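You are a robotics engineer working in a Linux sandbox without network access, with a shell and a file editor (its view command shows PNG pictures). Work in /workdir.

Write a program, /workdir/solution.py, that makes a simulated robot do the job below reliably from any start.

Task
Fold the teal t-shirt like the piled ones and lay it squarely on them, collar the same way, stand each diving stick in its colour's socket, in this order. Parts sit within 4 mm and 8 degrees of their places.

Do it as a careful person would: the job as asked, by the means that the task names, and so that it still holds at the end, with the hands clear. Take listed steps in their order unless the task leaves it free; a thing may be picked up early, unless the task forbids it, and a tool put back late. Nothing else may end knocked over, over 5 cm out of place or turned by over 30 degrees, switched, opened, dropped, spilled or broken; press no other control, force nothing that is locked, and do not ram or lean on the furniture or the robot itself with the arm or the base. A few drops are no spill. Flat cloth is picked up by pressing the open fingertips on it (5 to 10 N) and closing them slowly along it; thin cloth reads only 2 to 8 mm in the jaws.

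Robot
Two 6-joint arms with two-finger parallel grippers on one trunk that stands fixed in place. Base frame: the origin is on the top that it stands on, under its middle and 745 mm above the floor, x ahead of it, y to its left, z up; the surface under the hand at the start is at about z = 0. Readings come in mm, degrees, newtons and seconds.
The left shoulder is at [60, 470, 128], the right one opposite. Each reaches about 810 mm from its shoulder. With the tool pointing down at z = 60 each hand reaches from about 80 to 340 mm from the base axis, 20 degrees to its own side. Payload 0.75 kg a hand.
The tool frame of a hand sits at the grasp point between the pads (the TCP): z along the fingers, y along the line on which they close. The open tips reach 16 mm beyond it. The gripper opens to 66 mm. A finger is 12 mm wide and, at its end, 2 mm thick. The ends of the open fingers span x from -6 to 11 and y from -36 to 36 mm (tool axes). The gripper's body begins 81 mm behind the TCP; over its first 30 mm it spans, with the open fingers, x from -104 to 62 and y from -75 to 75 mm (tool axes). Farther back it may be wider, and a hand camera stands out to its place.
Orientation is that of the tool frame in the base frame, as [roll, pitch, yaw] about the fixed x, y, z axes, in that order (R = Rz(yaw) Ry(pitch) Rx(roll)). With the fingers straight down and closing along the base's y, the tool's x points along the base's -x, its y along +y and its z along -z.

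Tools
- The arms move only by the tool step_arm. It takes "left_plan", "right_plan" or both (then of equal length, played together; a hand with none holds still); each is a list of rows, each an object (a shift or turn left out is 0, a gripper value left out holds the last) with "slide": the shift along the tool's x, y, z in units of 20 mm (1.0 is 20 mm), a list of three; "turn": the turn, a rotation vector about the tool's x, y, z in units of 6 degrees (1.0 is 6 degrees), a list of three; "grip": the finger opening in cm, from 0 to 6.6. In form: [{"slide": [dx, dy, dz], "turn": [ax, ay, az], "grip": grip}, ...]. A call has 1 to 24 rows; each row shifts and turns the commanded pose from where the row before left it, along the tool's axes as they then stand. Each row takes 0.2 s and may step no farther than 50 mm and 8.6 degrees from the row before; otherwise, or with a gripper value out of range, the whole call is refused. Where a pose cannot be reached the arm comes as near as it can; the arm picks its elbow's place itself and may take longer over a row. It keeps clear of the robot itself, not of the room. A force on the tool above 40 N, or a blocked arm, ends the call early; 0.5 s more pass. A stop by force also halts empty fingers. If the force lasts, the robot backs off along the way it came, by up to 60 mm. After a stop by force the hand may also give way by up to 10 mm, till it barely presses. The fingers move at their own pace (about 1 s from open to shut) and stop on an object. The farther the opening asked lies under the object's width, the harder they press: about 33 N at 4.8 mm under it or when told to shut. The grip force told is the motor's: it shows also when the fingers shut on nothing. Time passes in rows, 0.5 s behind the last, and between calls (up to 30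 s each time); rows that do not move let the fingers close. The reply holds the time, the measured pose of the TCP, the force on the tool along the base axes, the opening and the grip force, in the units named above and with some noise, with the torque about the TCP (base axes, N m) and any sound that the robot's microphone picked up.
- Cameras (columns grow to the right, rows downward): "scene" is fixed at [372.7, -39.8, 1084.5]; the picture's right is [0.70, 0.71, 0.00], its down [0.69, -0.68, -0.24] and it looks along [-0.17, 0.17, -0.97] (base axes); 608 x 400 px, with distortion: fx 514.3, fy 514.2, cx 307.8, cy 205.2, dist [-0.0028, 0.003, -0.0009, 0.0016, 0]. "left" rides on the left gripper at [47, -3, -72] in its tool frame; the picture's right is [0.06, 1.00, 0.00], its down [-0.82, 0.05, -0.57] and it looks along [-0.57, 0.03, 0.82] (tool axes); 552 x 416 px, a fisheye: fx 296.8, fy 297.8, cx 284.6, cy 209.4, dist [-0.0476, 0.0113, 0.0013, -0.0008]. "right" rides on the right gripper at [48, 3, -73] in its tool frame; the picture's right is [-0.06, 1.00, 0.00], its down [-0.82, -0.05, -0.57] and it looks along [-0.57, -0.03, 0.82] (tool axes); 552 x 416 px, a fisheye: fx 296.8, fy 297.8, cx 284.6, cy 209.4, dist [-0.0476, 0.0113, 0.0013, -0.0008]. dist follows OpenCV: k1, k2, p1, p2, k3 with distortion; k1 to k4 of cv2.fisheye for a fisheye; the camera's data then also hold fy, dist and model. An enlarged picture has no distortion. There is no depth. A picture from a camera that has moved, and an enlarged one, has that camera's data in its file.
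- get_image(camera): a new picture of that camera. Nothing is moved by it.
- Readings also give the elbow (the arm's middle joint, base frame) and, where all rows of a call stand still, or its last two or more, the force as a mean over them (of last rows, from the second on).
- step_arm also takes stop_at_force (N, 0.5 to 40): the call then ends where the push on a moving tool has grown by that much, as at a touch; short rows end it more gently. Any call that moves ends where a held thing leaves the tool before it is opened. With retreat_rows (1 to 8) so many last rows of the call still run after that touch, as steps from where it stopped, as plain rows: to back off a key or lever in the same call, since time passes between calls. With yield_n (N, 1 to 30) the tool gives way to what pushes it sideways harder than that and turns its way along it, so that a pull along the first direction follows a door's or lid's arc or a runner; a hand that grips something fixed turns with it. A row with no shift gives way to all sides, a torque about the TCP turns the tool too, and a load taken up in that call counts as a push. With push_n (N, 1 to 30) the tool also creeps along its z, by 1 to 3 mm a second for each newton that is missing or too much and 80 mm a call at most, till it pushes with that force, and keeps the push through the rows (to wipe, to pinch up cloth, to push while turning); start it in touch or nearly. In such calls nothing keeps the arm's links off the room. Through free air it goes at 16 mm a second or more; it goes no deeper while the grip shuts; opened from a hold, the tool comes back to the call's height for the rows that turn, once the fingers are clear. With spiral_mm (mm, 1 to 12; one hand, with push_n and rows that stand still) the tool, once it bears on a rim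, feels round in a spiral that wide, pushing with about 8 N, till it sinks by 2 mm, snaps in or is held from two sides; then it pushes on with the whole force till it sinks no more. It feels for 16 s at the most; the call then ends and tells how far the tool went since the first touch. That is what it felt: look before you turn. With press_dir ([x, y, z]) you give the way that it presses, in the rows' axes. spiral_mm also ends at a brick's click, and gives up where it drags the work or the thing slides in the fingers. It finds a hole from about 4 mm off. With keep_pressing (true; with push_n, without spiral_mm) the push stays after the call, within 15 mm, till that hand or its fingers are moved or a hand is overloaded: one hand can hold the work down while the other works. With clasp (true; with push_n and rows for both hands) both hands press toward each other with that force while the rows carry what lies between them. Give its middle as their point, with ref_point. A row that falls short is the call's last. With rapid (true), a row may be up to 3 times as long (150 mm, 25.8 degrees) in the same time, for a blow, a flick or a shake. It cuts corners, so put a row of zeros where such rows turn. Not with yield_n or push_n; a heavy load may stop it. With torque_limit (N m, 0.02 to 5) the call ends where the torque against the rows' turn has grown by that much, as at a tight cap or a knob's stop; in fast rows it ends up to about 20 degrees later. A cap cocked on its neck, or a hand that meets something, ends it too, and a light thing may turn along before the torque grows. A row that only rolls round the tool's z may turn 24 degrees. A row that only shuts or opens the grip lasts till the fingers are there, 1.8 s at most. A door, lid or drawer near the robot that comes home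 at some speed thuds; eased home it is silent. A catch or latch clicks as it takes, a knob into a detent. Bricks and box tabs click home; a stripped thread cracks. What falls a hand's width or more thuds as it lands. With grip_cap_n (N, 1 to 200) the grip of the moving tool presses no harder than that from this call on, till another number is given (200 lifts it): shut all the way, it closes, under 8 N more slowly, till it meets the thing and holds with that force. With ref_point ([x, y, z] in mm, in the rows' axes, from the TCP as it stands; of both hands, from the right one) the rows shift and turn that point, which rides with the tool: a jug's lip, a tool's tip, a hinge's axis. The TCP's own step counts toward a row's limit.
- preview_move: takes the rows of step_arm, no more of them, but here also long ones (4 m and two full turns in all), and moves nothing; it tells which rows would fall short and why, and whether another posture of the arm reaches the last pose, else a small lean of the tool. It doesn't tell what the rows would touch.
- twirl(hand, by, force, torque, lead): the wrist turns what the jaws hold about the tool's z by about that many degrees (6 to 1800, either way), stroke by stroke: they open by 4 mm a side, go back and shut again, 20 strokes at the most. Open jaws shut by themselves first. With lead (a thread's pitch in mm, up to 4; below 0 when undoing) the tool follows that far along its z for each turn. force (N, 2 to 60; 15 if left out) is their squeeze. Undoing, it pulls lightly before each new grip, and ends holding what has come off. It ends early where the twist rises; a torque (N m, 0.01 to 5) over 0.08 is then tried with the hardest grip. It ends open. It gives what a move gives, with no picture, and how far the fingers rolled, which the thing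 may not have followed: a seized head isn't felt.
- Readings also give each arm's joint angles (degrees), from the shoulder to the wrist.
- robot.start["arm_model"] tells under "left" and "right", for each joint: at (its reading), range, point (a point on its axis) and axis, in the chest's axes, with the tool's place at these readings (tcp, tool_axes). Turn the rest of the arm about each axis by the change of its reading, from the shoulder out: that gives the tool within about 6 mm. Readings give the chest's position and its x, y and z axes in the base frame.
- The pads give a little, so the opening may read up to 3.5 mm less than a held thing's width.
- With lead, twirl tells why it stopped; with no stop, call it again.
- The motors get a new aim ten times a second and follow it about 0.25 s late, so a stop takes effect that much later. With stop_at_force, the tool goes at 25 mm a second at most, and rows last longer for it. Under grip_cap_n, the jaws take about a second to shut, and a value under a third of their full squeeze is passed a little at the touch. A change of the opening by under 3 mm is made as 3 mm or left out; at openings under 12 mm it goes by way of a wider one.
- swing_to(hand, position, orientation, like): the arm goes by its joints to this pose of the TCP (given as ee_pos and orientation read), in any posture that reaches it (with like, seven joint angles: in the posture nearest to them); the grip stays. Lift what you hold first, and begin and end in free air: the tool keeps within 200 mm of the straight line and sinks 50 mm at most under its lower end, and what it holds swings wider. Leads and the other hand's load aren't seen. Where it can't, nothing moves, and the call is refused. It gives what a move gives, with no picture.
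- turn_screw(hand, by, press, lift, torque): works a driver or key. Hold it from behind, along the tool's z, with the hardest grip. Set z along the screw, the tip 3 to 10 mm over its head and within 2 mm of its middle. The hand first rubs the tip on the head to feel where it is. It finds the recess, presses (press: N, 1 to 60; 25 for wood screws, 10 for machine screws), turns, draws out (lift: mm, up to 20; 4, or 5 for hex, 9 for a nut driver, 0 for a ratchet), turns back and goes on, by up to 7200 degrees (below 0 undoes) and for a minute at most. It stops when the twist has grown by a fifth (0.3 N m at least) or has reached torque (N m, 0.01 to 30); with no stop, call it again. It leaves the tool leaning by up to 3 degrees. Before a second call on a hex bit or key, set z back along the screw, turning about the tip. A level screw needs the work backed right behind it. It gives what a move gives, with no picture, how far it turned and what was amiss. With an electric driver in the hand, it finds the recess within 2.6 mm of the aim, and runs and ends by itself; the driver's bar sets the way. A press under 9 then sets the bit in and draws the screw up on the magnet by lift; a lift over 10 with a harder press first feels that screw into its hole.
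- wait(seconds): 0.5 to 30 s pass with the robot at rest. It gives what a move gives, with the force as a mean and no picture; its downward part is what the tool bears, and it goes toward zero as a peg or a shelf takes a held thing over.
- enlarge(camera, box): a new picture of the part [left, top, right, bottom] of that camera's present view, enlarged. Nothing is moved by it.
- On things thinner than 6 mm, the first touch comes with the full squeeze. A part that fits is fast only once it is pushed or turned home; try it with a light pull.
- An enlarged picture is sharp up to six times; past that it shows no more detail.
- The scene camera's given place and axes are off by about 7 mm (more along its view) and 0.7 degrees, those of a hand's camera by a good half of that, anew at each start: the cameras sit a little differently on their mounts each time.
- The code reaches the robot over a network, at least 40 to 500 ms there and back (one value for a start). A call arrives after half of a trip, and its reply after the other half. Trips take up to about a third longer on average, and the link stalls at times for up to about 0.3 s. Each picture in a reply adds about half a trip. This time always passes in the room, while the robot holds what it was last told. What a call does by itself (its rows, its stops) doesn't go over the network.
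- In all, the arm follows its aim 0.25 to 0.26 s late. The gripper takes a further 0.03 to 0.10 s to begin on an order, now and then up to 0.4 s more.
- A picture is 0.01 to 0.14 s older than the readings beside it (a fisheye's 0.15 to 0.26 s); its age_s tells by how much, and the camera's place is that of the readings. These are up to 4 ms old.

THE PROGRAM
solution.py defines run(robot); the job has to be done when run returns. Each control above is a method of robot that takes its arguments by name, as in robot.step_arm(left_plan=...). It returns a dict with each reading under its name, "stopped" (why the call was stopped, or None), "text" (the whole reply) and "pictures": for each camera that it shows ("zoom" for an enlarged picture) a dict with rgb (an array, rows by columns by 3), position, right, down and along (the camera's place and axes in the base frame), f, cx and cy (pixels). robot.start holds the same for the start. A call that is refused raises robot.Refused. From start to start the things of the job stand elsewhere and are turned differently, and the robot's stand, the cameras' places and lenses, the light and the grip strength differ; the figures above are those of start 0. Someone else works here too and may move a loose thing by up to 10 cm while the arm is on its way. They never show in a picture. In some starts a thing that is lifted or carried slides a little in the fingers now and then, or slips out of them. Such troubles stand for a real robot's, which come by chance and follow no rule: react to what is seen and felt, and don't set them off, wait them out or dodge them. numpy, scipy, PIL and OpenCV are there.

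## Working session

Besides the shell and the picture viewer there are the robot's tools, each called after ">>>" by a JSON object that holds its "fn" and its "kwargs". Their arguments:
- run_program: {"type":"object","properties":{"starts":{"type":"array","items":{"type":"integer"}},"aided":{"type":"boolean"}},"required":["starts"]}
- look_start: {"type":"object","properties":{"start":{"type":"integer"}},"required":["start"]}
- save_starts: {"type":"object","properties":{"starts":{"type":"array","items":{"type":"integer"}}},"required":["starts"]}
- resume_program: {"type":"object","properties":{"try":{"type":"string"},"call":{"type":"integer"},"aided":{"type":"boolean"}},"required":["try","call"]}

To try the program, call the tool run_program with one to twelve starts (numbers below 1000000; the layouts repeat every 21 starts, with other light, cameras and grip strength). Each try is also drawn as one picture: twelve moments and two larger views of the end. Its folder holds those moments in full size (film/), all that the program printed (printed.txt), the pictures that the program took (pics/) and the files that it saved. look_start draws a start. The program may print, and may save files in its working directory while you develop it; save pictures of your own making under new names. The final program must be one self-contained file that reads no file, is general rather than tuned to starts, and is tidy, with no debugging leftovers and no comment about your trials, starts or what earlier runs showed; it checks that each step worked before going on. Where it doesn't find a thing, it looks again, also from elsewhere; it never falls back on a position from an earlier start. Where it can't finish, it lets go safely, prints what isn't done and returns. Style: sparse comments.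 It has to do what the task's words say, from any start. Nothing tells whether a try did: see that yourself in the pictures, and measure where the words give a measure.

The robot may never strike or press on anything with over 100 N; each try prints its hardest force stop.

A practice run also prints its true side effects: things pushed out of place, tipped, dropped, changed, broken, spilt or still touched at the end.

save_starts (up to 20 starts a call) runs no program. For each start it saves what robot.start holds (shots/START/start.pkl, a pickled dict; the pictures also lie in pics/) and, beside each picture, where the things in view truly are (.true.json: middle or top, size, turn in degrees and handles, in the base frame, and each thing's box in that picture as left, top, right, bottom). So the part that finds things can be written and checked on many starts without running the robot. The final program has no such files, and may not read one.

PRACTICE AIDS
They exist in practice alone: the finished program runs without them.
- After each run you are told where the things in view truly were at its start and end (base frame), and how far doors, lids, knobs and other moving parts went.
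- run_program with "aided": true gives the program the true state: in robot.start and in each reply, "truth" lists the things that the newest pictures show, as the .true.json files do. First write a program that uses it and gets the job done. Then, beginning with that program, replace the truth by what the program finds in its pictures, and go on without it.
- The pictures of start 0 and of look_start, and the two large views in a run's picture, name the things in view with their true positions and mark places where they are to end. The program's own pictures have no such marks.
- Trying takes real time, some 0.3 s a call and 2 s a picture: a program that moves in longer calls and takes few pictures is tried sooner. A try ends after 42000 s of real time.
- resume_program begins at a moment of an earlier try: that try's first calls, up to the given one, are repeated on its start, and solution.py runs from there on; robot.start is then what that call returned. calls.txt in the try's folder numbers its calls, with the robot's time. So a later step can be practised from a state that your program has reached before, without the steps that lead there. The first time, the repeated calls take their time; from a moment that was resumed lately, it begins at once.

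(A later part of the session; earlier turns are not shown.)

```bash
cd /workdir/dev; cat src/a_core.py
```

```text
"""Fold the teal t-shirt onto the pile, then stand the diving sticks in their sockets.

Lengths are in mm, angles in degrees, places in the robot's base frame.
"""
import itertools
import time

import cv2
import numpy as np
from scipy.ndimage import map_coordinates
from scipy.optimize import least_squares
from scipy.spatial.distance import cdist
from scipy.spatial.transform import Rotation
import os, pickle  #D


class Trouble(Exception):
    """A step that could not be carried out."""


# ---------------------------------------------------------------- geometry

def vec(*v):
    return np.array(v[0] if len(v) == 1 else v, float)


UP = vec(0, 0, 1)
TOOL = vec([[0, 0, 1], [0, 1, 0], [-1, 0, 0]])
TIP = 16.0
norm = np.linalg.norm


def unit(v):
    return vec(v) / (norm(v) + 1e-12)


def at(p, z):
    return vec(p[0], p[1], z)


def heading(v):
    return np.degrees(np.arctan2(v[1], v[0]))


def bearing(angle):
    return vec(np.cos(np.radians(angle)), np.sin(np.radians(angle)))


def left_of(v):
    return vec(-v[1], v[0])


def wrap(angle, period=360):
    return (angle + period / 2) % period - period / 2


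def spin(axis, angle):
    c, s = np.cos(np.radians(angle)), np.sin(np.radians(angle))
    if axis == "x":
        return np.array([[1, 0, 0], [0, c, -s], [0, s, c]])
    if axis == "y":
        return np.array([[c, 0, s], [0, 1, 0], [-s, 0, c]])
    return np.array([[c, -s, 0], [s, c, 0], [0, 0, 1]])


def turned(rotvec):
    return cv2.Rodrigues(np.radians(rotvec))[0]


def turn_between(a, b):
    """Rotation vector from frame a to frame b, in the axes of a."""
    return np.degrees(cv2.Rodrigues(a.T @ b)[0].ravel())


def aim(azimuth, dip, roll=0.0):
    """Tool frame pointing to an azimuth and below level; at roll 0 the camera is underneath."""
    return spin("z", azimuth) @ spin("y", dip) @ spin("x", roll) @ TOOL


def blend(a, b, t):
    return a[0] + (b[0] - a[0]) * t, a[1] @ turned(turn_between(a[1], b[1]) * t)


def along_path(poses, t):
    i = min(int(t * (len(poses) - 1)), len(poses) - 2)
    return blend(poses[i], poses[i + 1], t * (len(poses) - 1) - i)


def by_tips(tips, frame):
    return vec(tips) - frame[:, 2] * TIP, frame


def tips_of(pose):
    return pose[0] + pose[1][:, 2] * TIP


class Frame:
    """A place and a direction on the table; s runs along the direction and w to its left."""

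    def __init__(self, origin, angle):
        self.origin, self.angle = vec(origin[:2]), float(angle)
        self.axes = vec(bearing(angle), bearing(angle + 90))

    def place(self, s, w):
        return self.origin + vec(s, w) @ self.axes

    def places(self, points):
        return self.origin + vec(points) @ self.axes

    def local(self, points):
        return (vec(points)[..., :2] - self.origin) @ self.axes.T


# ---------------------------------------------------------------- arms

def clearance(pose, points, opening):
    """Least distance of the points from the gripper's body and fingers."""
    x, y, z = ((points - pose[0]) @ pose[1]).T
    y, back = np.abs(y), np.clip(-z + TIP, 0, 97) / 97
    body = np.maximum.reduce([-104 - x, x - 62, y - 75, z + 81, -260 - z])
    camera = np.maximum.reduce([np.abs(x - 47) - 18, y - 20, np.abs(z + 76) - 16])
    fingers = np.maximum.reduce([np.abs(x - 2) - 9 - 16 * back, y - opening / 2 - 3 - 40 * back,
                                 opening / 2 - 8 - y, z - TIP, -81 - z])
    return min(body.min(), camera.min(), fingers.min() + 8)


HULL = vec([(x, y, z) for z in (-81, -125) for x in (-104, -50, 5, 62) for y in (-75, -38, 0, 38, 75)
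            if x in (-104, 62) or abs(y) == 75]
           + [(x * i + 2, y * j, z) for x, y, z in ((10, 32, -20), (15, 50, -55), (50, 50, -200))
              for i in (1, -1) for j in (1, -1)] + [(65, 20, -64), (65, -20, -64)])


def hull_of(places, frames):
    return places[..., None, :] + HULL @ np.swapaxes(frames, -1, -2)


class Arm:
    """Kinematics of one arm. `error` holds its joint offsets and its camera's mounting error."""

    UPPER, FORE, HAND, BEND = 305.9, 300.0, 199.7, 11.3
    LOW = vec(-172, -101, 6, -172, -101, -172)
    HIGH = vec(172, 67, 174, 172, 122, 172)
    LEEWAY = sorted(itertools.product(range(-60, 61, 4), range(-80, 81, 10)), key=lambda o: abs(o[0]) + abs(o[1]))

    def __init__(self, name, start):
        self.name = name
        self.shoulder = vec(start["chest position"]) + start["arm_model"][name]["point"][1]
        self.mirror = np.diag([1.0, -1.0 if name == "left" else 1.0, 1.0])
        self.error = np.zeros(12)

    def forward(self, q):
        base, lean = spin("z", q[0]), np.radians(q[1] + self.BEND)
        fore = base @ spin("y", q[1] + q[2] - 90)
        frame = fore @ spin("x", q[3]) @ spin("y", q[4]) @ spin("x", q[5]) @ TOOL
        p = base @ vec(np.sin(lean), 0, np.cos(lean)) * self.UPPER
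        p += fore[:, 0] * self.FORE + frame[:, 2] * self.HAND
        return self.shoulder + self.mirror @ p, self.mirror @ frame @ self.mirror

    def solve(self, places, frames):
        """Joint angles of stacked poses with the wrist bent either way, and which of these are in range."""
        frames = self.mirror @ frames @ self.mirror
        x, y, z = ((places - self.shoulder) @ self.mirror - frames[..., 2] * self.HAND).T
        r, waist = np.hypot(x, y), np.arctan2(y, x)
        d = np.hypot(r, z)
        lean = np.arctan2(r, z) - np.arccos(np.clip(
            (self.UPPER ** 2 + d * d - self.FORE ** 2) / (2 * self.UPPER * d), -1, 1))
        rise = np.arctan2(z - self.UPPER * np.cos(lean), r - self.UPPER * np.sin(lean))
        cw, sw, cr, sr = np.cos(waist), np.sin(waist), np.cos(rise), np.sin(rise)
        fore = vec([[cw * cr, sw * cr, sr], [-sw, cw, 0 * r], [-cw * sr, -sw * sr, cr]]).transpose(2, 0, 1)
        m = (fore @ frames @ TOOL.T).transpose(1, 2, 0)
        lean -= np.radians(self.BEND)
        q = np.degrees([[waist, lean, np.pi / 2 - lean - rise, np.arctan2(s * m[1, 0], -s * m[2, 0]),
                         s * np.arccos(np.clip(m[0, 0], -1, 1)), np.arctan2(s * m[0, 1], s * m[0, 2])]
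                        for s in (1, -1)]).transpose(0, 2, 1)
        return q, ((q >= self.LOW) & (q <= self.HIGH)).all(2) & (110 < d) & (d < self.UPPER + self.FORE - 9) & (r > 60)

    def inverse(self, pose, near=np.zeros(6)):
        q, ok = self.solve(pose[0][None], pose[1][None])
        return min(q[ok], key=lambda q: np.abs(q - near)[3:] @ [2, 1, 1], default=None)

    def shifted(self, pose, q, offsets):
        """A pose that rides on the tool at joint angles q, once these are changed by offsets."""
        (p0, f0), (p1, f1) = self.forward(q), self.forward(q + offsets)
        return p1 + f1 @ f0.T @ (pose[0] - p0), f1 @ f0.T @ pose[1]

    def toward(self, p):
        return heading(vec(p[:2]) - self.shoulder[:2])

    def distance(self, p):
        return norm(vec(p[:2]) - self.shoulder[:2])

    def comfortable(self, places, frames):
        """Joint angles of stacked poses, and which of them leave some room at every joint."""
        q, ok = self.solve(places, frames)
        plain = np.abs(q[..., 3]).argmin(0), np.arange(len(places))
        q, ok = q[plain], ok[plain]
        _, _, elbow, roll, bend, twist = np.abs(q).T
        return q, ok & (elbow < 166) & (bend < 118) & (twist < 160) & ((bend > 18) | (roll < 8))

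    def room(self, places, frames):
        """How far the hand and the forearm keep from the mast, and the hand from the arm's own foot."""
        hull = hull_of(places, frames)
        mast = norm(hull[..., :2], axis=-1) - np.where(hull[..., 2] < 130, 48, 22)
        foot = norm(hull[..., :2] - self.shoulder[:2], axis=-1) - np.where(hull[..., 2] < 200, 62, 0)
        tips, body = ((places + frames[..., 2] * z - at(self.shoulder, 0))[..., None, :] for z in (TIP, -100))
        spare = np.minimum(norm(body[..., :2], axis=-1) - 170 - np.minimum(norm((tips - body)[..., :2], axis=-1) / 2, 27),
                           norm(tips[..., :2], axis=-1) - 145)
        low = 8 + 2 * spare + 3 * np.maximum(body[..., 2] - 155, 0)
        wrist = (places - frames[..., 2] * self.HAND - self.shoulder)[..., None, :2]
        forearm = norm(self.shoulder[:2] + wrist * np.linspace(0.6, 1, 11)[:, None], axis=-1) - 60
        return np.concatenate([mast, foot, low, forearm], -1).min(-1)

    def easy(self, pose, room=40):
        q, ok = self.comfortable(pose[0][None], pose[1][None])
        return ok[0] and q[0, 0] < 88 and self.room(*pose) > room

    def reaches(self, pose):
        out = at(bearing(self.toward(pose[0])), 0)
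        return self.inverse((pose[0] - out * 10, pose[1])) is not None and self.room(pose[0] + out * 10, pose[1]) > 0

    def nearest(self, pose, near):
        """The pose itself or, out of reach, one that leans and shifts as little as it must; and its joints."""
        out = at(bearing(self.toward(pose[0])), 0)
        for lean, shift in self.LEEWAY:
            option = pose[0] + out * shift, turned(np.cross(UP, out) * lean) @ pose[1]
            q = self.inverse(option, near)
            if q is not None:
                return option, q
        raise Trouble(f"the {self.name} hand cannot reach {pose[0].round()}")

    def route(self, q, start, end):
        """Poses from start to end: straight where the joints and the mast allow it, else in a bow or by the joints."""
        steps = np.linspace(0, 1, int(4 + norm(end[0] - start[0]) / 20 + norm(turn_between(start[1], end[1])) / 5))[1:]
        places, frames = (vec(part) for part in zip(*(blend(start, end, t) for t in steps)))
        needed = min(30, self.room(*start) - 4, self.room(*end) - 4)
        for bow in (0, 50, 100, 150):
            bowed = places + np.outer(np.sin(steps * np.pi), (bow, 0, 0))
            if self.room(bowed, frames).min() < needed:
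                continue
            now = q
            for i, (options, ok) in enumerate(zip(*(np.swapaxes(a, 0, 1) for a in self.solve(bowed, frames)))):
                step = min(options[ok], key=lambda o: np.abs(o - now).max(), default=None)
                if step is not None and (np.abs(step - now).max() < 30 or max(abs(now[4]), abs(step[4])) < 12):
                    now = step
                elif i > 1:
                    break
            else:
                return list(zip(bowed, frames)), now
        goal = self.nearest(end, q)[1]
        return [self.forward(q + (goal - q) * t) for t in np.linspace(0, 1, 31)[1:]], goal


# ---------------------------------------------------------------- pictures

WOOD = vec(155, 125, 90)
COLOURS = {  # hue range, least saturation
    "pink": (315, 352, 0.33), "red": (354, 373, 0.55), "yellow": (38, 62, 0.60),
    "green": (85, 145, 0.33), "blue": (215, 245, 0.35), "purple": (255, 300, 0.35),
    "teal": (160, 208, 0.27),
}
FINGER = vec([3, 30, 19], [12, 30, 19], [12, 38, 19], [18, 80, -45], [-20, 85, -81], [-20, 33, -65], [-8, 30, 0])


class Grid:
    """A top view's raster: rows run along x, columns along y."""

    def __init__(self, low, high, step):
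        self.low, self.step = vec(low[:2]), step
        self.xy = np.stack(np.meshgrid(np.arange(low[0], high[0], step), np.arange(low[1], high[1], step),
                                       indexing="ij"), -1)
        self.shape = self.xy.shape[:2]

    def places(self, pixels):
        return self.low + vec(pixels).reshape(-1, 2)[:, ::-1] * self.step

    def pixels(self, places):
        return (((vec(places)[..., :2] - self.low) / self.step)[..., ::-1]).round().astype(np.int32)

    def fill(self, polygon):
        return cv2.fillPoly(np.zeros(self.shape, np.uint8), [self.pixels(polygon)], 1) > 0

    def disc(self, diameter):
        return cv2.getStructuringElement(cv2.MORPH_ELLIPSE, (int(diameter / self.step) | 1,) * 2)

    def outlines(self, mask):
        found = cv2.findContours(mask.astype(np.uint8), cv2.RETR_EXTERNAL, cv2.CHAIN_APPROX_NONE)[0]
        return [self.places(c) for c in sorted(found, key=cv2.contourArea, reverse=True)]


class View:
    """A hand camera's picture, with the fingers masked out."""

    def __init__(self, picture, arm, q, tool, opening=66):
        self.picture, self.arm, self.q = picture, arm, q
        self.given = vec(picture["position"]), np.column_stack([picture[k] for k in ("right", "down", "along")])
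        self.clear = np.zeros(picture["rgb"].shape[:2], np.uint8)
        cv2.circle(self.clear, (round(picture["cx"]), round(picture["cy"])), round(picture["f"]), 1, -1)
        self.clear[[0, -1]] = self.clear[:, [0, -1]] = 0
        edge = np.vstack([np.linspace(a, b, 8) for a, b in zip(FINGER, np.roll(FINGER, -1, 0))])
        edge[:, 1] -= (66 - opening) / 2
        for side in (1, -1):
            outline = self.pixels(tool[0] + (edge * [1, side, 1]) @ tool[1].T, self.given)
            cv2.fillPoly(self.clear, [outline.round().astype(np.int32)], 0)
        self.rgb = picture["rgb"].astype(np.float32)

    def pose(self, error=None):
        error = self.arm.error if error is None else error
        p, frame = self.arm.shifted(self.given, self.q, error[:6])
        return p + frame @ error[6:9], frame @ turned(error[9:])

    def pixels(self, points, pose=None):
        p, frame = pose or self.pose()
        x, y, z = ((vec(points).reshape(-1, 3) - p) @ frame).T
        r = np.hypot(x, y) + 1e-9
        angle = np.minimum(np.arctan2(r, z), 1.7)
        scale = angle * np.polyval([*self.picture["dist"][3::-1], 1], angle ** 2) / r
        return np.column_stack([x * scale * self.picture["f"] + self.picture["cx"],
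                                y * scale * self.picture["fy"] + self.picture["cy"]])

    def sample(self, points):
        """The colours seen at a raster of places, and which of them are in sight."""
        uv = self.pixels(points).astype(np.float32).reshape(*points.shape[:2], 2)
        return (cv2.remap(self.rgb, uv, None, cv2.INTER_LINEAR),
                cv2.remap(self.clear, uv, None, cv2.INTER_NEAREST) > 0)

    def top(self, grid, z):
        return self.sample(np.dstack([grid.xy, np.full(grid.shape, z)]))

    def balance(self, gain):
        """White-balance on the table's wood, or with the given gain where little of it shows."""
        rgb, seen = self.top(Grid((120, -700), (500, 600), 10), 0)
        hue, saturation, value = cv2.cvtColor(rgb, cv2.COLOR_RGB2HSV).transpose(2, 0, 1)
        wood = seen & (np.abs(hue - 32) < 12) & (np.abs(saturation - 0.42) < 0.2) & (value > 20) & (value < 250)
        if wood.sum() > 300:
            gain = WOOD / np.median(rgb[wood], 0)
        self.rgb = (self.rgb * gain).astype(np.float32)
        return gain


def coloured(rgb, name, strictness=1.0):
    hue, saturation, value = cv2.cvtColor(rgb, cv2.COLOR_RGB2HSV).transpose(2, 0, 1)
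    low, high, least = COLOURS[name]
    return ((hue - low) % 360 < high - low) & (saturation > least * strictness) & (value > 22)


def tidy(mask, grid, specks, gaps):
    mask = cv2.morphologyEx(mask.astype(np.uint8), cv2.MORPH_OPEN, grid.disc(specks))
    return cv2.morphologyEx(mask, cv2.MORPH_CLOSE, grid.disc(gaps)) > 0


def measure(outline):
    """Middle, long direction, length, width and area of an outline's convex hull."""
    hull = cv2.convexHull(outline.astype(np.float32))
    m = cv2.moments(hull)
    if m["m00"] < 1:
        return outline[0], vec(1, 0), 0.0, 0.0, 0.0
    along = bearing(heading((m["mu20"] - m["mu02"], 2 * m["mu11"])) / 2)
    return (vec(m["m10"], m["m01"]) / m["m00"], along, np.ptp(outline @ along),
            np.ptp(outline @ left_of(along)), m["m00"])


# ---------------------------------------------------------------- robot

class Rig:
    """Moves the hands and takes pictures. Poses are true ones, corrected by the arms' calibration."""

    def __init__(self, robot):
        self.robot, self.last = robot, robot.start
        self.arms = {name: Arm(name, robot.start) for name in ("left", "right")}
        self.gain = {name: np.ones(3) for name in self.arms}
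        self.calls, self.t0, self.truth = 0, time.time(), {t['name']: t for t in robot.start.get('truth', [])}  #D

    def log(self, *a):  #D
        with open('log.txt', 'a') as f:  #D
            print(f'[{self.calls} t={self.last["t"]} r={time.time() - self.t0:.0f}]', *[np.round(x, 1).tolist() if isinstance(x, (np.ndarray, float)) else x for x in a], file=f)  #D

    def state(self, tag, hands=('left', 'right')):  #D
        self.log(tag, *[f"{h[0]}:{tips_of(self.pose(h)).round().astype(int).tolist()} F{self.force(h).round().astype(int).tolist()} w{self.width(h)} g{self.last[h + '_grasp_force']}" for h in hands], (self.last['stopped'] or '')[:200])  #D

    def joints(self, hand):
        return np.delete(vec(self.last[hand + "_joint angles"]), 2)

    def read_pose(self, hand):
        roll, pitch, yaw = self.last[hand + "_orientation"]
        return vec(self.last[hand + "_ee_pos"]), spin("z", yaw) @ spin("y", pitch) @ spin("x", roll)

    def pose(self, hand):
        arm = self.arms[hand]
        return arm.shifted(self.read_pose(hand), self.joints(hand), arm.error[:6])

    def tips(self, hand):
        return tips_of(self.pose(hand))

    def width(self, hand):
        return self.last[hand + "_width"]

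    def force(self, hand):
        return vec(self.last[hand + "_contact_force"])

    def step(self, plans, **options):
        """Play rows; tells whether they ran to their end."""
        self.last = self.robot.step_arm(**{hand + "_plan": rows for hand, rows in plans.items()}, **options)
        self.calls += 1  #D
        self.truth.update({t['name']: t for t in self.last.get('truth', [])})  #D
        if self.last["stopped"]: self.state('STOP', plans)  #D
        return not self.last["stopped"]

    def move(self, left=None, right=None, stride=47, rest=0):
        """Take the hands, in step, through their waypoints (place, frame[, opening]); tells whether they got there."""
        ways = {h: w if isinstance(w, list) else [w] for h, w in (("left", left), ("right", right)) if w is not None}
        if not ways:
            return True
        for hand in ways:
            self.unlock(hand)
        start, tracks, openings, share = {h: self.read_pose(h) for h in ways}, {}, {}, np.linspace(0, 1, 25)[1:]
        for hand, points in ways.items():
            arm, q, track = self.arms[hand], self.joints(hand), [start[hand]]
            for point in points:
                end, goal = arm.nearest(point[:2], q)
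                if norm(end[0] - point[0]) + norm(turn_between(end[1], point[1])) > 5: self.log('   nudged', hand, point[0], end[0], norm(turn_between(end[1], point[1])))  #D
                path, q = arm.route(q, track[-1], arm.shifted(end, goal, -arm.error[:6]))
                track += [along_path(track[-1:] + path, t) for t in share]
            tracks[hand], openings[hand] = track, [point[2:] for point in points]
        cost = np.max([[max(norm(a[0] - b[0]) / stride, norm(turn_between(a[1], b[1])) / 8.0, 1e-5)
                        for a, b in zip(track, track[1:])] for track in tracks.values()], 0)
        spent = np.r_[0, np.cumsum(cost)]
        times = np.interp(np.linspace(0, spent[-1], int(spent[-1]) + 2)[1:], spent, np.linspace(0, 1, len(spent)))
        plans = {}
        for hand, track in tracks.items():
            poses = [start[hand]] + [along_path(track, t) for t in times]
            plans[hand] = [row(a[1].T @ (b[0] - a[0]), turn_between(a[1], b[1]),
                               *openings[hand][int(t * len(openings[hand]) - 1e-6)])
                           for a, b, t in zip(poses, poses[1:], times)] + [row()] * rest
        for i in range(0, len(times) + rest, 24):
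            done, t = self.step({hand: rows[i:i + 24] for hand, rows in plans.items()}), times[min(i + 23, len(times) - 1)]
            if not done or any(norm(self.read_pose(h)[0] - along_path(track, t)[0]) > 55 for h, track in tracks.items()):
                self.log('SHORT', i, len(times), [(self.read_pose(h)[0] - along_path(track, t)[0]).round().tolist() for h, track in tracks.items()], self.last.get('text', '')[:900].replace('\n', ' '))  #D
                return False
        return True

    def unlock(self, hand):
        """An elbow that has snapped straight only comes free in a move by the joints."""
        arm, q = self.arms[hand], self.joints(hand)
        if q[2] < arm.BEND - 3:
            self.log('UNLOCK', hand, q)  #D
            q[1:3] = q[1] - 35, 55
            place, frame = arm.forward(q)
            self.last = self.robot.swing_to(hand=hand, position=place.tolist(), like=np.insert(q, 2, 0).tolist(),
                                            orientation=Rotation.from_matrix(frame).as_euler("xyz", True).tolist())

    def settle(self, tolerance, tries, **goals):
        """Make up for the joints' sag and friction."""
        for _ in range(tries):
            off = {h: goal[:2] for h, goal in goals.items() if norm(self.pose(h)[0] - goal[0]) > tolerance}
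            if not off or not self.move(**off):
                break

    def grip(self, hands, opening, rows=3):
        return self.step({h: [row(opening=opening)] * rows for h in hands})

    def look(self, hand):
        r = self.robot.get_image(camera=hand)  #D
        self.calls += 1  #D
        self.truth.update({t['name']: t for t in r.get('truth', [])})  #D
        picture = r["pictures"][hand]  #D
        picture = self.robot.get_image(camera=hand)["pictures"][hand]  #F
        view = View(picture, self.arms[hand], self.joints(hand), self.read_pose(hand), self.width(hand))
        self.gain[hand] = view.balance(self.gain[hand])
        pickle.dump((picture, hand, self.joints(hand), self.read_pose(hand), self.arms[hand].error, self.gain[hand], self.truth, self.width(hand)), open(f'v{self.calls:03d}.pkl', 'wb'))  #D
        return view


def row(slide=(0, 0, 0.02), turn=(0, 0, 0), opening=None):
    step = {"slide": [float(x) / 20 for x in slide], "turn": [float(x) / 6 for x in turn]}
    return step if opening is None else {**step, "grip": float(opening) / 10}


def viewing_pose(arm, target, distance, swing=0.0, slant=0.0, roll=0.0):
    """Tool pose that has the target in the part of the picture that the fingers leave free.

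    The line of sight leans by slant from the vertical, away from the shoulder turned by swing.
    """
    azimuth = arm.toward(target) + swing
    sight = aim(azimuth, 90 - slant, roll)
    frame = sight @ spin("y", 15)
    return vec(target) - sight[:, 2] * distance - frame @ vec(47, 0, -72), frame
```

```bash
cd /workdir/dev; cat src/c_sight.py
```

```text
# ---------------------------------------------------------------- seeing the shirts

DESK = Grid((-100, -780), (660, 460), 2.0)
PILE_LENGTH, PILE_WIDTH, PILE_TOP = 229.0, 189.0, 42.0
NECKLINE = (0, 20, 35, 49, 60, 150), (0, 2, 8, 17, 8, -36)
NECK_DEPTH, NECK_POINT = 17.0, 49.0


def mosaic(views, grid, z):
    """Top view pieced together from the steepest sight of each spot, and where there is one."""
    rgb, best = np.zeros((*grid.shape, 3), np.float32), np.full(grid.shape, 0.55)
    for view in views:
        part, seen = view.top(grid, z)
        eye = view.pose()[0]
        steep = seen * (eye[2] - z) / np.hypot(norm(grid.xy - eye[:2], axis=2), eye[2] - z)
        better = steep > best
        rgb[better], best[better] = part[better], steep[better]
    return rgb, best > 0.55


def even(outline, step=2.0):
    """A closed outline, smoothed, counter-clockwise and with evenly spaced points."""
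    ring = sum(np.roll(outline, i, 0) for i in (-1, 0, 1)) / 3
    if cv2.contourArea(ring.astype(np.float32), oriented=True) < 0:
        ring = ring[::-1]
    ring = np.vstack([ring, ring[:1]])
    run = np.r_[0, np.cumsum(norm(np.diff(ring, axis=0), axis=1))]
    return np.column_stack([np.interp(np.arange(0, run[-1], step), run, ring[:, i]) for i in (0, 1)])


class Blob:
    """A thing's outline in a top view."""

    def __init__(self, outline, rgb, seen):
        self.rgb, self.seen, self.mask, self.outline = rgb, seen, DESK.fill(outline), even(outline)
        self.middle, self.area = DESK.xy[self.mask].mean(0), self.mask.sum() * DESK.step ** 2
        inside = cv2.erode(seen.astype(np.uint8), DESK.disc(10)) > 0
        self.cut = outline[~inside[tuple(DESK.pixels(outline).T[::-1])]]
        inner, outer = (cv2.distanceTransform(m.astype(np.uint8), cv2.DIST_L2, 5) for m in (self.mask, ~self.mask))
        self.depths = (inner - outer) * DESK.step

    def depth(self, p):
        return self.depths[tuple(DESK.pixels(p)[::-1])]

    def farthest(self, way, among=None):
        points = self.outline if among is None else self.outline[among]
        reach = points @ way
        middle = np.median(points[reach > reach.max() - 4], 0)
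        return points[np.argmin(norm(points - middle, axis=1))]

    def inset(self, p, depth):
        """The place nearest to p that lies that far inside the outline."""
        places = DESK.xy[self.depths >= min(depth, self.depths.max())]
        distances = norm(places - p, axis=1)
        return places[distances < distances.min() + 1].mean(0)

    def corners(self, bluntest=0.41, size=60):
        """Outline indices of the convex corners, with the share of a disc that each one fills."""
        disc = DESK.disc(size).astype(np.float32)
        cover = cv2.filter2D(self.mask.astype(np.float32), -1, disc / disc.sum())
        share = cover[tuple(DESK.pixels(self.outline).T[::-1])]
        share = sum(np.roll(share, i) for i in range(-2, 3)) / 5 + np.linspace(0, 1e-4, len(share))
        least = np.min([np.roll(share, i) for i in range(-17, 18) if i], 0)
        return [(i, share[i]) for i in np.flatnonzero((share < least) & (share < bluntest))]

    def stretch(self, i, j):
        """The outline from index i on to index j."""
        return np.roll(self.outline, -i, 0)[:(j - i) % len(self.outline) + 1]


def survey(rig, hand, spots, select, z, others=(), views=()):
    """Pictures from above until the thing that select() picks is seen whole; None if it is nowhere."""
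    views, spots, others, blob = [v for v in views if v is not None], list(spots), list(others), None
    for _ in range(10):
        views += [v for v in (look_at(rig, hand, at(spot, np.min(z)), 400) for spot in spots) if v is not None]
        blob = select(views, *mosaic(views, DESK, z))
        if blob is not None and len(blob.cut) > 2 and len(views) < 7:
            spots = [blob.cut[np.argmin(norm(blob.cut - blob.cut.mean(0), axis=1))] + [7 * len(views), 0]]
        elif blob is None and others:
            spots = [others.pop(0)]
        else:
            break
    if blob is not None:
        blob.views, blob.height = views, z
        pickle.dump((np.clip(blob.rgb, 0, 255).astype(np.uint8), blob.outline, rig.truth.get('teal t-shirt'), np.min(z)), open(f's{rig.calls:03d}.pkl', 'wb'))  #D
        rig.log('survey', hand, len(views), 'area', round(blob.area), 'cut', len(blob.cut))  #D
    return blob


def pick_shirt(views, rgb, seen):
    mask = tidy(coloured(rgb, "teal") & seen, DESK, 6, 10)
    blobs = [Blob(o, rgb, seen) for o in DESK.outlines(mask)[:4] if len(o) > 100]
    dark = [b for b in blobs if np.median(rgb[b.mask].max(1)) < 190 and b.middle[0] < 580 and b.area > 2500]
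    return dark[0] if dark else None


def revised(shirt, view, z):
    """The shirt's outline brought up to date with a close view of a part of it."""
    rgb, seen = view.top(DESK, z)
    eye, teal = view.pose()[0], coloured(rgb, "teal")
    seen &= (norm(DESK.xy - eye[:2], axis=2) < 2.2 * (eye[2] - z)) & (teal | (rgb.max(2) > 70))
    outlines = DESK.outlines(tidy(np.where(seen, teal, shirt.mask), DESK, 6, 10))
    return Blob(outlines[0], rgb, seen) if outlines else shirt


def find_peak(shirt):
    """The corner to lift a heap by: a sharp one that stands apart from the others, as the neck's points do."""
    corners = [(shirt.outline[i], share) for i, share in shirt.corners()]

    def merit(corner):
        apart = min([norm(p - corner[0]) for p, _ in corners if p is not corner[0]] + [130])
        return apart / 1200 + norm(corner[0] - shirt.middle) / 1500 - corner[1]

    find_peak.merits = sorted(round(merit(c), 3) for c in corners)[::-1]  #D
    return max(corners, key=merit)[0] if corners else shirt.farthest(vec(1, -1))


def find_hem(shirt, near, slack):
    """The hem's left and right corner: the ends of a long straight edge.

    The frame near tells, within slack, where the right corner is and which way the shirt runs from there.
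    """
    best, hem = np.inf, None
    for (i, first), (j, second) in itertools.permutations(shirt.corners(), 2):
        edge = shirt.stretch(i, j)
        chord = edge[-1] - edge[0]
        bend = np.abs((edge - edge[0]) @ left_of(unit(chord))).max()
        skew, off = abs(wrap(heading(chord) + 90 - near.angle)), norm(edge[-1] - near.origin)
        if 245 < norm(chord) < 328 and bend < 12 + slack / 4 and skew < 12 + slack / 4 and off < slack and shirt.area > 60000:
            cost = off / 60 + (first + second) * 6 + bend / 30 + skew / 40 + abs(norm(chord) - 295) / 40
            if cost < best:
                best, hem = cost, (edge[0], edge[-1])
    return hem


def find_collar(shirt, span, limit, near=None, radius=0.0, turn=0.0):
    """Frame between the neck's two points, facing out of the shirt; None if the outline has no such shape.

    The neckline and the shoulders are matched as far as span to either side, anywhere or close to the frame near.
    """
    w = np.r_[2:62:4, 66:span:8]
    shape = np.tile(np.interp(w, *NECKLINE), 2) + 1j * np.r_[w, -w]
    ring = shirt.outline @ (1, 1j)
    outward = np.angle((np.roll(ring, -25) - np.roll(ring, 25)) / 1j, deg=True)
    i, twist, out = np.mgrid[:len(ring), -12:13:2, -3:4:3].reshape(3, -1)
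    angles = outward[i] + twist
    ways = np.exp(1j * np.radians(angles))
    middles = ring[i] + ways * out
    allowed = np.ones(len(i), bool) if near is None else (
        (abs(middles + ways * NECK_DEPTH - complex(*near.origin)) < radius) & (abs(wrap(angles - near.angle)) < turn))
    points = (middles[allowed, None] + ways[allowed, None] * shape - complex(*DESK.low)) / DESK.step
    costs = np.minimum(np.abs(map_coordinates(shirt.depths, [points.real, points.imag], order=1, cval=8)), 8).mean(1)
    find_collar.best = costs.min(initial=np.inf)  #D
    if costs.min(initial=np.inf) > limit:
        return None
    best = np.flatnonzero(allowed)[costs.argmin()]
    origin = middles[best] + ways[best] * NECK_DEPTH
    return Frame((origin.real, origin.imag), angles[best])


def sun_print(rgb, seen):
    return tidy(coloured(rgb, "yellow") & seen, DESK, 30, 1)


def face_up(shirt):
    return (coloured(shirt.rgb, "yellow") & (shirt.depths > 12)).sum() * DESK.step ** 2 > 1500


def creases(shirt, sun, frame):
    """Area of the narrow shadows on a folded shirt's top, apart from its collar and its print."""
    plain = (shirt.depths > 8) & (frame.local(DESK.xy)[..., 0] > 65) & (cv2.dilate(sun.astype(np.uint8), DESK.disc(14)) == 0)
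    green = cv2.GaussianBlur(shirt.rgb[..., 1], (0, 0), 1.0)
    shade = (cv2.morphologyEx(green, cv2.MORPH_CLOSE, DESK.disc(22)) - green)[plain]
    return (shade > 0.2 * np.median(green[plain])).sum() * DESK.step ** 2


def pick_pile(views, rgb, seen):
    """The pale blob round a yellow print."""
    _, saturation, value = cv2.cvtColor(rgb, cv2.COLOR_RGB2HSV).transpose(2, 0, 1)
    for sun in DESK.outlines(sun_print(rgb, seen))[:3]:
        middle, _, length, width, _ = measure(sun)
        radius = norm(DESK.xy - middle, axis=2)
        about = seen & (radius > 55) & (radius < 110) & ~coloured(rgb, "teal")
        if not 45 < width < length + 1 < 100 or about.sum() < 3000:
            continue
        white, wood = np.percentile(saturation[about], 25), np.median(saturation[seen & (radius > 150)])
        pale = seen & (saturation < (white + wood) / 2) & (value > 0.55 * np.median(value[about]))
        mask = tidy(tidy((pale & (radius < 215)) | (radius < 46), DESK, 4, 16), DESK, 30, 1)
        for outline in DESK.outlines(mask):
            if white < wood - 0.1 and DESK.fill(outline)[radius < 3].all():
                blob = Blob(outline, rgb, seen)
                blob.print = middle
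                return blob
    return None


def squared(outline, angle):
    """Frame at the middle of the near edge of the rectangle that fits an outline, and its length and width."""
    def sides(a):
        s, w = Frame((0, 0), a).local(outline).T
        return np.percentile(s, [6, 90]), np.percentile(w, [10, 90]), s, w

    def misfit(a):
        (near, far), (right, left), s, w = sides(a)
        return np.minimum(np.abs([s - near, s - far, w - right, w - left]).min(0), 8).mean()

    angle = min(angle + np.arange(-30, 30, 0.5), key=misfit)
    (near, far), (right, left), _, _ = sides(angle)
    return Frame(Frame((0, 0), angle).place(near, (right + left) / 2), angle), far - near, left - right


def find_pile(rig, spot=vec(220, 80)):
    """The pile's frame: it starts in the middle of the collar edge and runs toward the fold."""
    for _ in range(4):
        blob = survey(rig, "left", [spot], pick_pile, PILE_TOP - 10, [(220, -60), (200, 220), (350, 80), (250, -220)])
        if blob is None:
            break
        frame, length, width = squared(blob.outline, heading(blob.print - blob.middle))
        rig.log('pile', frame.place(length / 2, 0), frame.angle, length, width, rig.truth.get('folded white t-shirt'))  #D
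        if norm(blob.middle - spot) < 70 and abs(length - PILE_LENGTH) < 40 and abs(width - PILE_WIDTH) < 30:
            return Frame(frame.place(length + 5 - PILE_LENGTH, 0), frame.angle)
        spot = blob.middle + (0, 0 if norm(blob.middle - spot) > 30 else 45)
    raise Trouble("the pile was not found")


def table_edge(views):
    """How far ahead the table ends."""
    strip = Grid((420, -620), (660, -20), 2.0)
    rgb, seen = mosaic(views, strip, 0)
    steps = norm(rgb[4:] - rgb[:-4], axis=2) * (seen[4:] & seen[:-4])
    strength = np.minimum(steps, 60).sum(1) / np.maximum((seen[4:] & seen[:-4]).sum(1), 40)
    return strip.xy[np.argmax(strength) + 2, 0, 0] if strength.max() > 22 else 600.0
```

```bash
cd /workdir/runs; for d in 024_start*; do s=${d#024_start}; echo "== $s L$((s%21))"; grep -E "\] (pile|lane|NEARER|HALF|TRANSFER|  body)" $d/log.txt | cut -c1-150 | sed -E 's/\{.*//; s/^\[([0-9]+) t=[0-9.]+ r=([0-9]+)\]/\1 \2/' | grep -v "^[0-9]* [0-9]* pile" | head -9; grep -m1 "\] pile" $d/log.txt | cut -c1-70; done
```

```text
== 211 L1
43 295 lane [160.0, -310.0] 21.0 edge 562.0 [61, 43, 32, 47, 13, 3, 51, 43, 16, 45, 99, 46]
98 3301   body [140.8, -294.4] 13.9 reach [45.8] (np.float64(36.93959661095721), np.float64(10.786113573588636)) face up False
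136 4436 HALF [20.6, 45.7] [46.3, -59.0] to [378.4, 353.3] shift 12.2
155 5131 TRANSFER size 218.5 169.4 angle -8.0
262 8290   body [152.1, -295.8] 16.2 reach [11.1] (np.float64(34.469984287103216), np.float64(18.522492578131164)) face up False
301 9142 HALF [14.9, 9.7] [56.9, -23.8] to [384.1, 389.3] shift -4.8
321 9497 TRANSFER size 209.8 224.1 angle 3.1
[38 t=65.1 r=267] pile [213.0, 41.5] 4.9 212.4 177.5 {'name': 'folded 
== 212 L2
43 301 lane [170.0, -350.0] 18.0 edge 562.0 [21, -9, -9, -12, -4, -11, 47, -22, 39, 44, 126, 63]
106 3617   body [163.2, -339.8] 16.0 reach [-34.2] (np.float64(-10.377252833077705), np.float64(-24.72752776368577)) face up False
143 4697 NEARER 343.0 28.8
155 5054 NEARER 38.5 33.3
167 5281 NEARER 41.4 22.1
178 5516 HALF [32.2, 26.6] [111.5, 19.7] to [366.8, 372.4] shift -50.3
192 6025 NEARER 314.0 11.1
208 6365 TRANSFER size 213.7 217.9 angle -3.0
[36 t=67.3 r=265] pile [226.1, -55.3] -14.2 213.0 179.5 {'name': 'fold
== 213 L3
43 310 lane [110.0, -200.0] 0.0 edge 508.0 [173, 82, 104, 29, -18, -7, 108, 33, -19, 50, 58, 45]
101 3515   body [106.5, -182.7] -3.2 reach [56.9] (np.float64(108.68649141243861), np.float64(14.283975168814436)) face up False
270 8014   body [100.0, -178.1] 0.0 reach [76.2] (np.float64(115.24750603214), np.float64(40.93127950339135)) face up False
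311 9005 HALF [17.8, 24.6] [21.1, -63.1] to [381.2, 374.4] shift 25.2
335 9615 TRANSFER size 213.5 180.2 angle -0.2
[38 t=67.9 r=280] pile [212.2, 81.4] 4.2 211.5 177.7 {'name': 'folded 
== 214 L4
43 296 lane [110.0, -170.0] 0.0 edge 560.0 [202, 109, 134, 53, 38, 45, 160, 36, 62, 54, 33, 45]
97 3408   body [115.4, -157.3] 2.5 reach [98.3] (np.float64(135.18267384605724), np.float64(63.03348863054907)) face up False
139 4676 HALF [24.5, 15.7] [26.4, -73.3] to [374.5, 383.3] shift 17.3
159 5289 TRANSFER size 226.3 191.0 angle 1.7
269 8414   body [108.5, -163.7] -0.0 reach [85.5] (np.float64(128.63939018989504), np.float64(47.025062234994266)) face up False
307 9172 HALF [13.3, 19.4] [45.6, -53.8] to [385.7, 379.6] shift 2.0
329 9557 TRANSFER size 210.3 188.6 angle 0.9
[38 t=64.5 r=270] pile [207.1, 110.0] 2.2 213.5 180.3 {'name': 'folded
== 217 L7
43 314 lane [130.0, -190.0] 0.0 edge 566.0 [180, 83, 112, 25, 18, 31, 146, 21, 35, 44, 38, 65]
97 3528   body [122.1, -203.6] -1.1 reach [39.6] (np.float64(125.00496006916353), np.float64(0.7537195637753484)) face up False
140 4966 HALF [19.8, 23.9] [69.4, -27.2] to [379.2, 375.1] shift -15.8
160 5665 TRANSFER size 211.9 178.1 angle -5.1
[38 t=68.6 r=285] pile [257.8, 79.0] -4.3 210.6 174.8 {'name': 'folded
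== 219 L9
43 327 lane [170.0, -340.0] 21.0 edge 564.0 [30, 12, 1, 16, 11, -5, 43, -14, 26, 39, 119, 56]
98 3720   body [171.2, -331.9] 18.7 reach [-19.9] (np.float64(-3.5078206711312987), np.float64(-5.1804427110640745)) face up False
141 5202 NEARER 23.4 14.7
152 5452 HALF [11.5, -1.7] [75.7, -22.3] to [387.5, 400.7] shift -27.0
167 6394 NEARER 314.3 26.3
184 6890 TRANSFER size 208.7 175.7 angle 2.9
[36 t=76.0 r=283] pile [221.9, -32.1] -8.9 211.4 177.3 {'name': 'folde
== 220 L10
43 268 lane [170.0, -340.0] 21.0 edge 572.0 [30, 12, 1, 16, 11, 3, 51, -18, 7, 18, 119, 56]
113 4014   body [179.0, -332.1] 19.9 reach [-18.5] (np.float64(-42.82657365041655), np.float64(-1.6239954009893154)) face up False
155 5332 NEARER 23.2 67.6
166 5559 NEARER 26.6 19.4
179 5818 HALF [21.9, -0.5] [130.7, 28.2] to [377.1, 399.5] shift -80.0
193 6425 NEARER 302.6 39.0
210 6822 TRANSFER size 245.1 217.1 angle -8.2
[36 t=58.8 r=237] pile [251.0, -64.5] 25.1 213.9 181.7 {'name': 'folde
== 221 L11
45 279 lane [150.0, -250.0] 21.0 edge 576.0 [160, 140, 93, 100, 42, 27, 75, 70, 49, 58, 53, 36]
101 3083   body [155.9, -233.6] 23.1 reach [130.6] (np.float64(96.1379565185199), np.float64(110.8895455429788)) face up False
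141 4298 HALF [20.6, 21.2] [44.8, -50.7] to [378.4, 377.8] shift 3.3
159 4854 TRANSFER size 212.0 177.6 angle -0.1
318 8814   body [140.9, -237.8] 9.6 reach [80.8] (np.float64(92.29311570806885), np.float64(28.412760203717085)) face up False
355 9473 HALF [3.0, 17.9] [40.9, -51.9] to [396.0, 381.1] shift -0.7
373 9908 TRANSFER size 210.4 166.0 angle -7.0
[36 t=60.0 r=239] pile [247.4, 144.7] 34.1 210.2 175.4 {'name': 'folde
== 222 L12
43 299 lane [170.0, -320.0] 18.0 edge 564.0 [50, 19, -18, 12, 12, -9, 49, -25, -2, 47, 102, 63]
114 4370   body [137.6, -324.2] 13.6 reach [-19.6] (np.float64(-30.43606238709549), np.float64(-13.642527985062543)) face up False
158 5822 NEARER 343.0 17.8
170 6123 NEARER 42.3 55.3
183 6384 HALF [21.2, 47.7] [40.6, -84.3] to [377.8, 351.3] shift 24.9
201 7122 TRANSFER size 206.9 219.5 angle -1.9
[36 t=63.3 r=264] pile [212.4, -79.1] 18.0 211.9 181.2 {'name': 'folde
== 224 L14
45 284 lane [120.0, -180.0] 0.0 edge 568.0 [229, 96, 161, 39, 27, 43, 158, 25, 36, 38, 36, 55]
100 3570   body [119.1, -170.6] 1.2 reach [79.7] (np.float64(158.97989569447657), np.float64(42.66674554606141)) face up False
143 4960 HALF [5.0, -1.2] [51.0, -40.9] to [394.0, 400.2] shift -4.8
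164 5694 TRANSFER size 208.6 160.5 angle -3.9
[38 t=63.2 r=252] pile [263.7, 91.0] 3.0 212.5 178.8 {'name': 'folded 
== 227 L17
46 319 lane [90.0, -160.0] 0.0 edge 508.0 [215, 165, 184, 73, 47, 13, 128, 100, 145, 90, 36, 25]
103 3332   body [92.4, -155.1] 4.6 reach [156.4] (np.float64(178.22805644844834), np.float64(91.94700144243666)) face up False
144 4541 HALF [13.2, 9.3] [61.5, -32.5] to [385.8, 389.7] shift -9.8
164 5432 TRANSFER size 216.8 189.4 angle 4.0
263 8291   body [99.5, -135.2] -2.1 reach [145.1] (np.float64(195.05112337629566), np.float64(62.99495612854844)) face up False
304 9059 HALF [8.6, 15.8] [36.6, -69.2] to [390.4, 383.2] shift 14.6
322 9491 TRANSFER size 218.9 191.0 angle -2.3
[37 t=64.7 r=272] pile [101.4, 192.8] 5.6 211.0 177.6 {'name': 'folded
== 230 L20
46 301 lane [90.0, -160.0] 0.0 edge 528.0 [253, 165, 184, 73, 47, 33, 148, 139, 208, 95, 36, 25]
97 3277   body [93.4, -154.0] -2.6 reach [128.5] (np.float64(176.71134689940652), np.float64(48.39278225941655)) face up False
137 4463 HALF [9.1, 26.7] [32.2, -89.1] to [389.9, 372.3] shift 32.0
157 5117 TRANSFER size 216.6 179.1 angle 3.1
[37 t=62.3 r=262] pile [194.3, 236.2] 8.6 210.4 176.7 {'name': 'folded
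```

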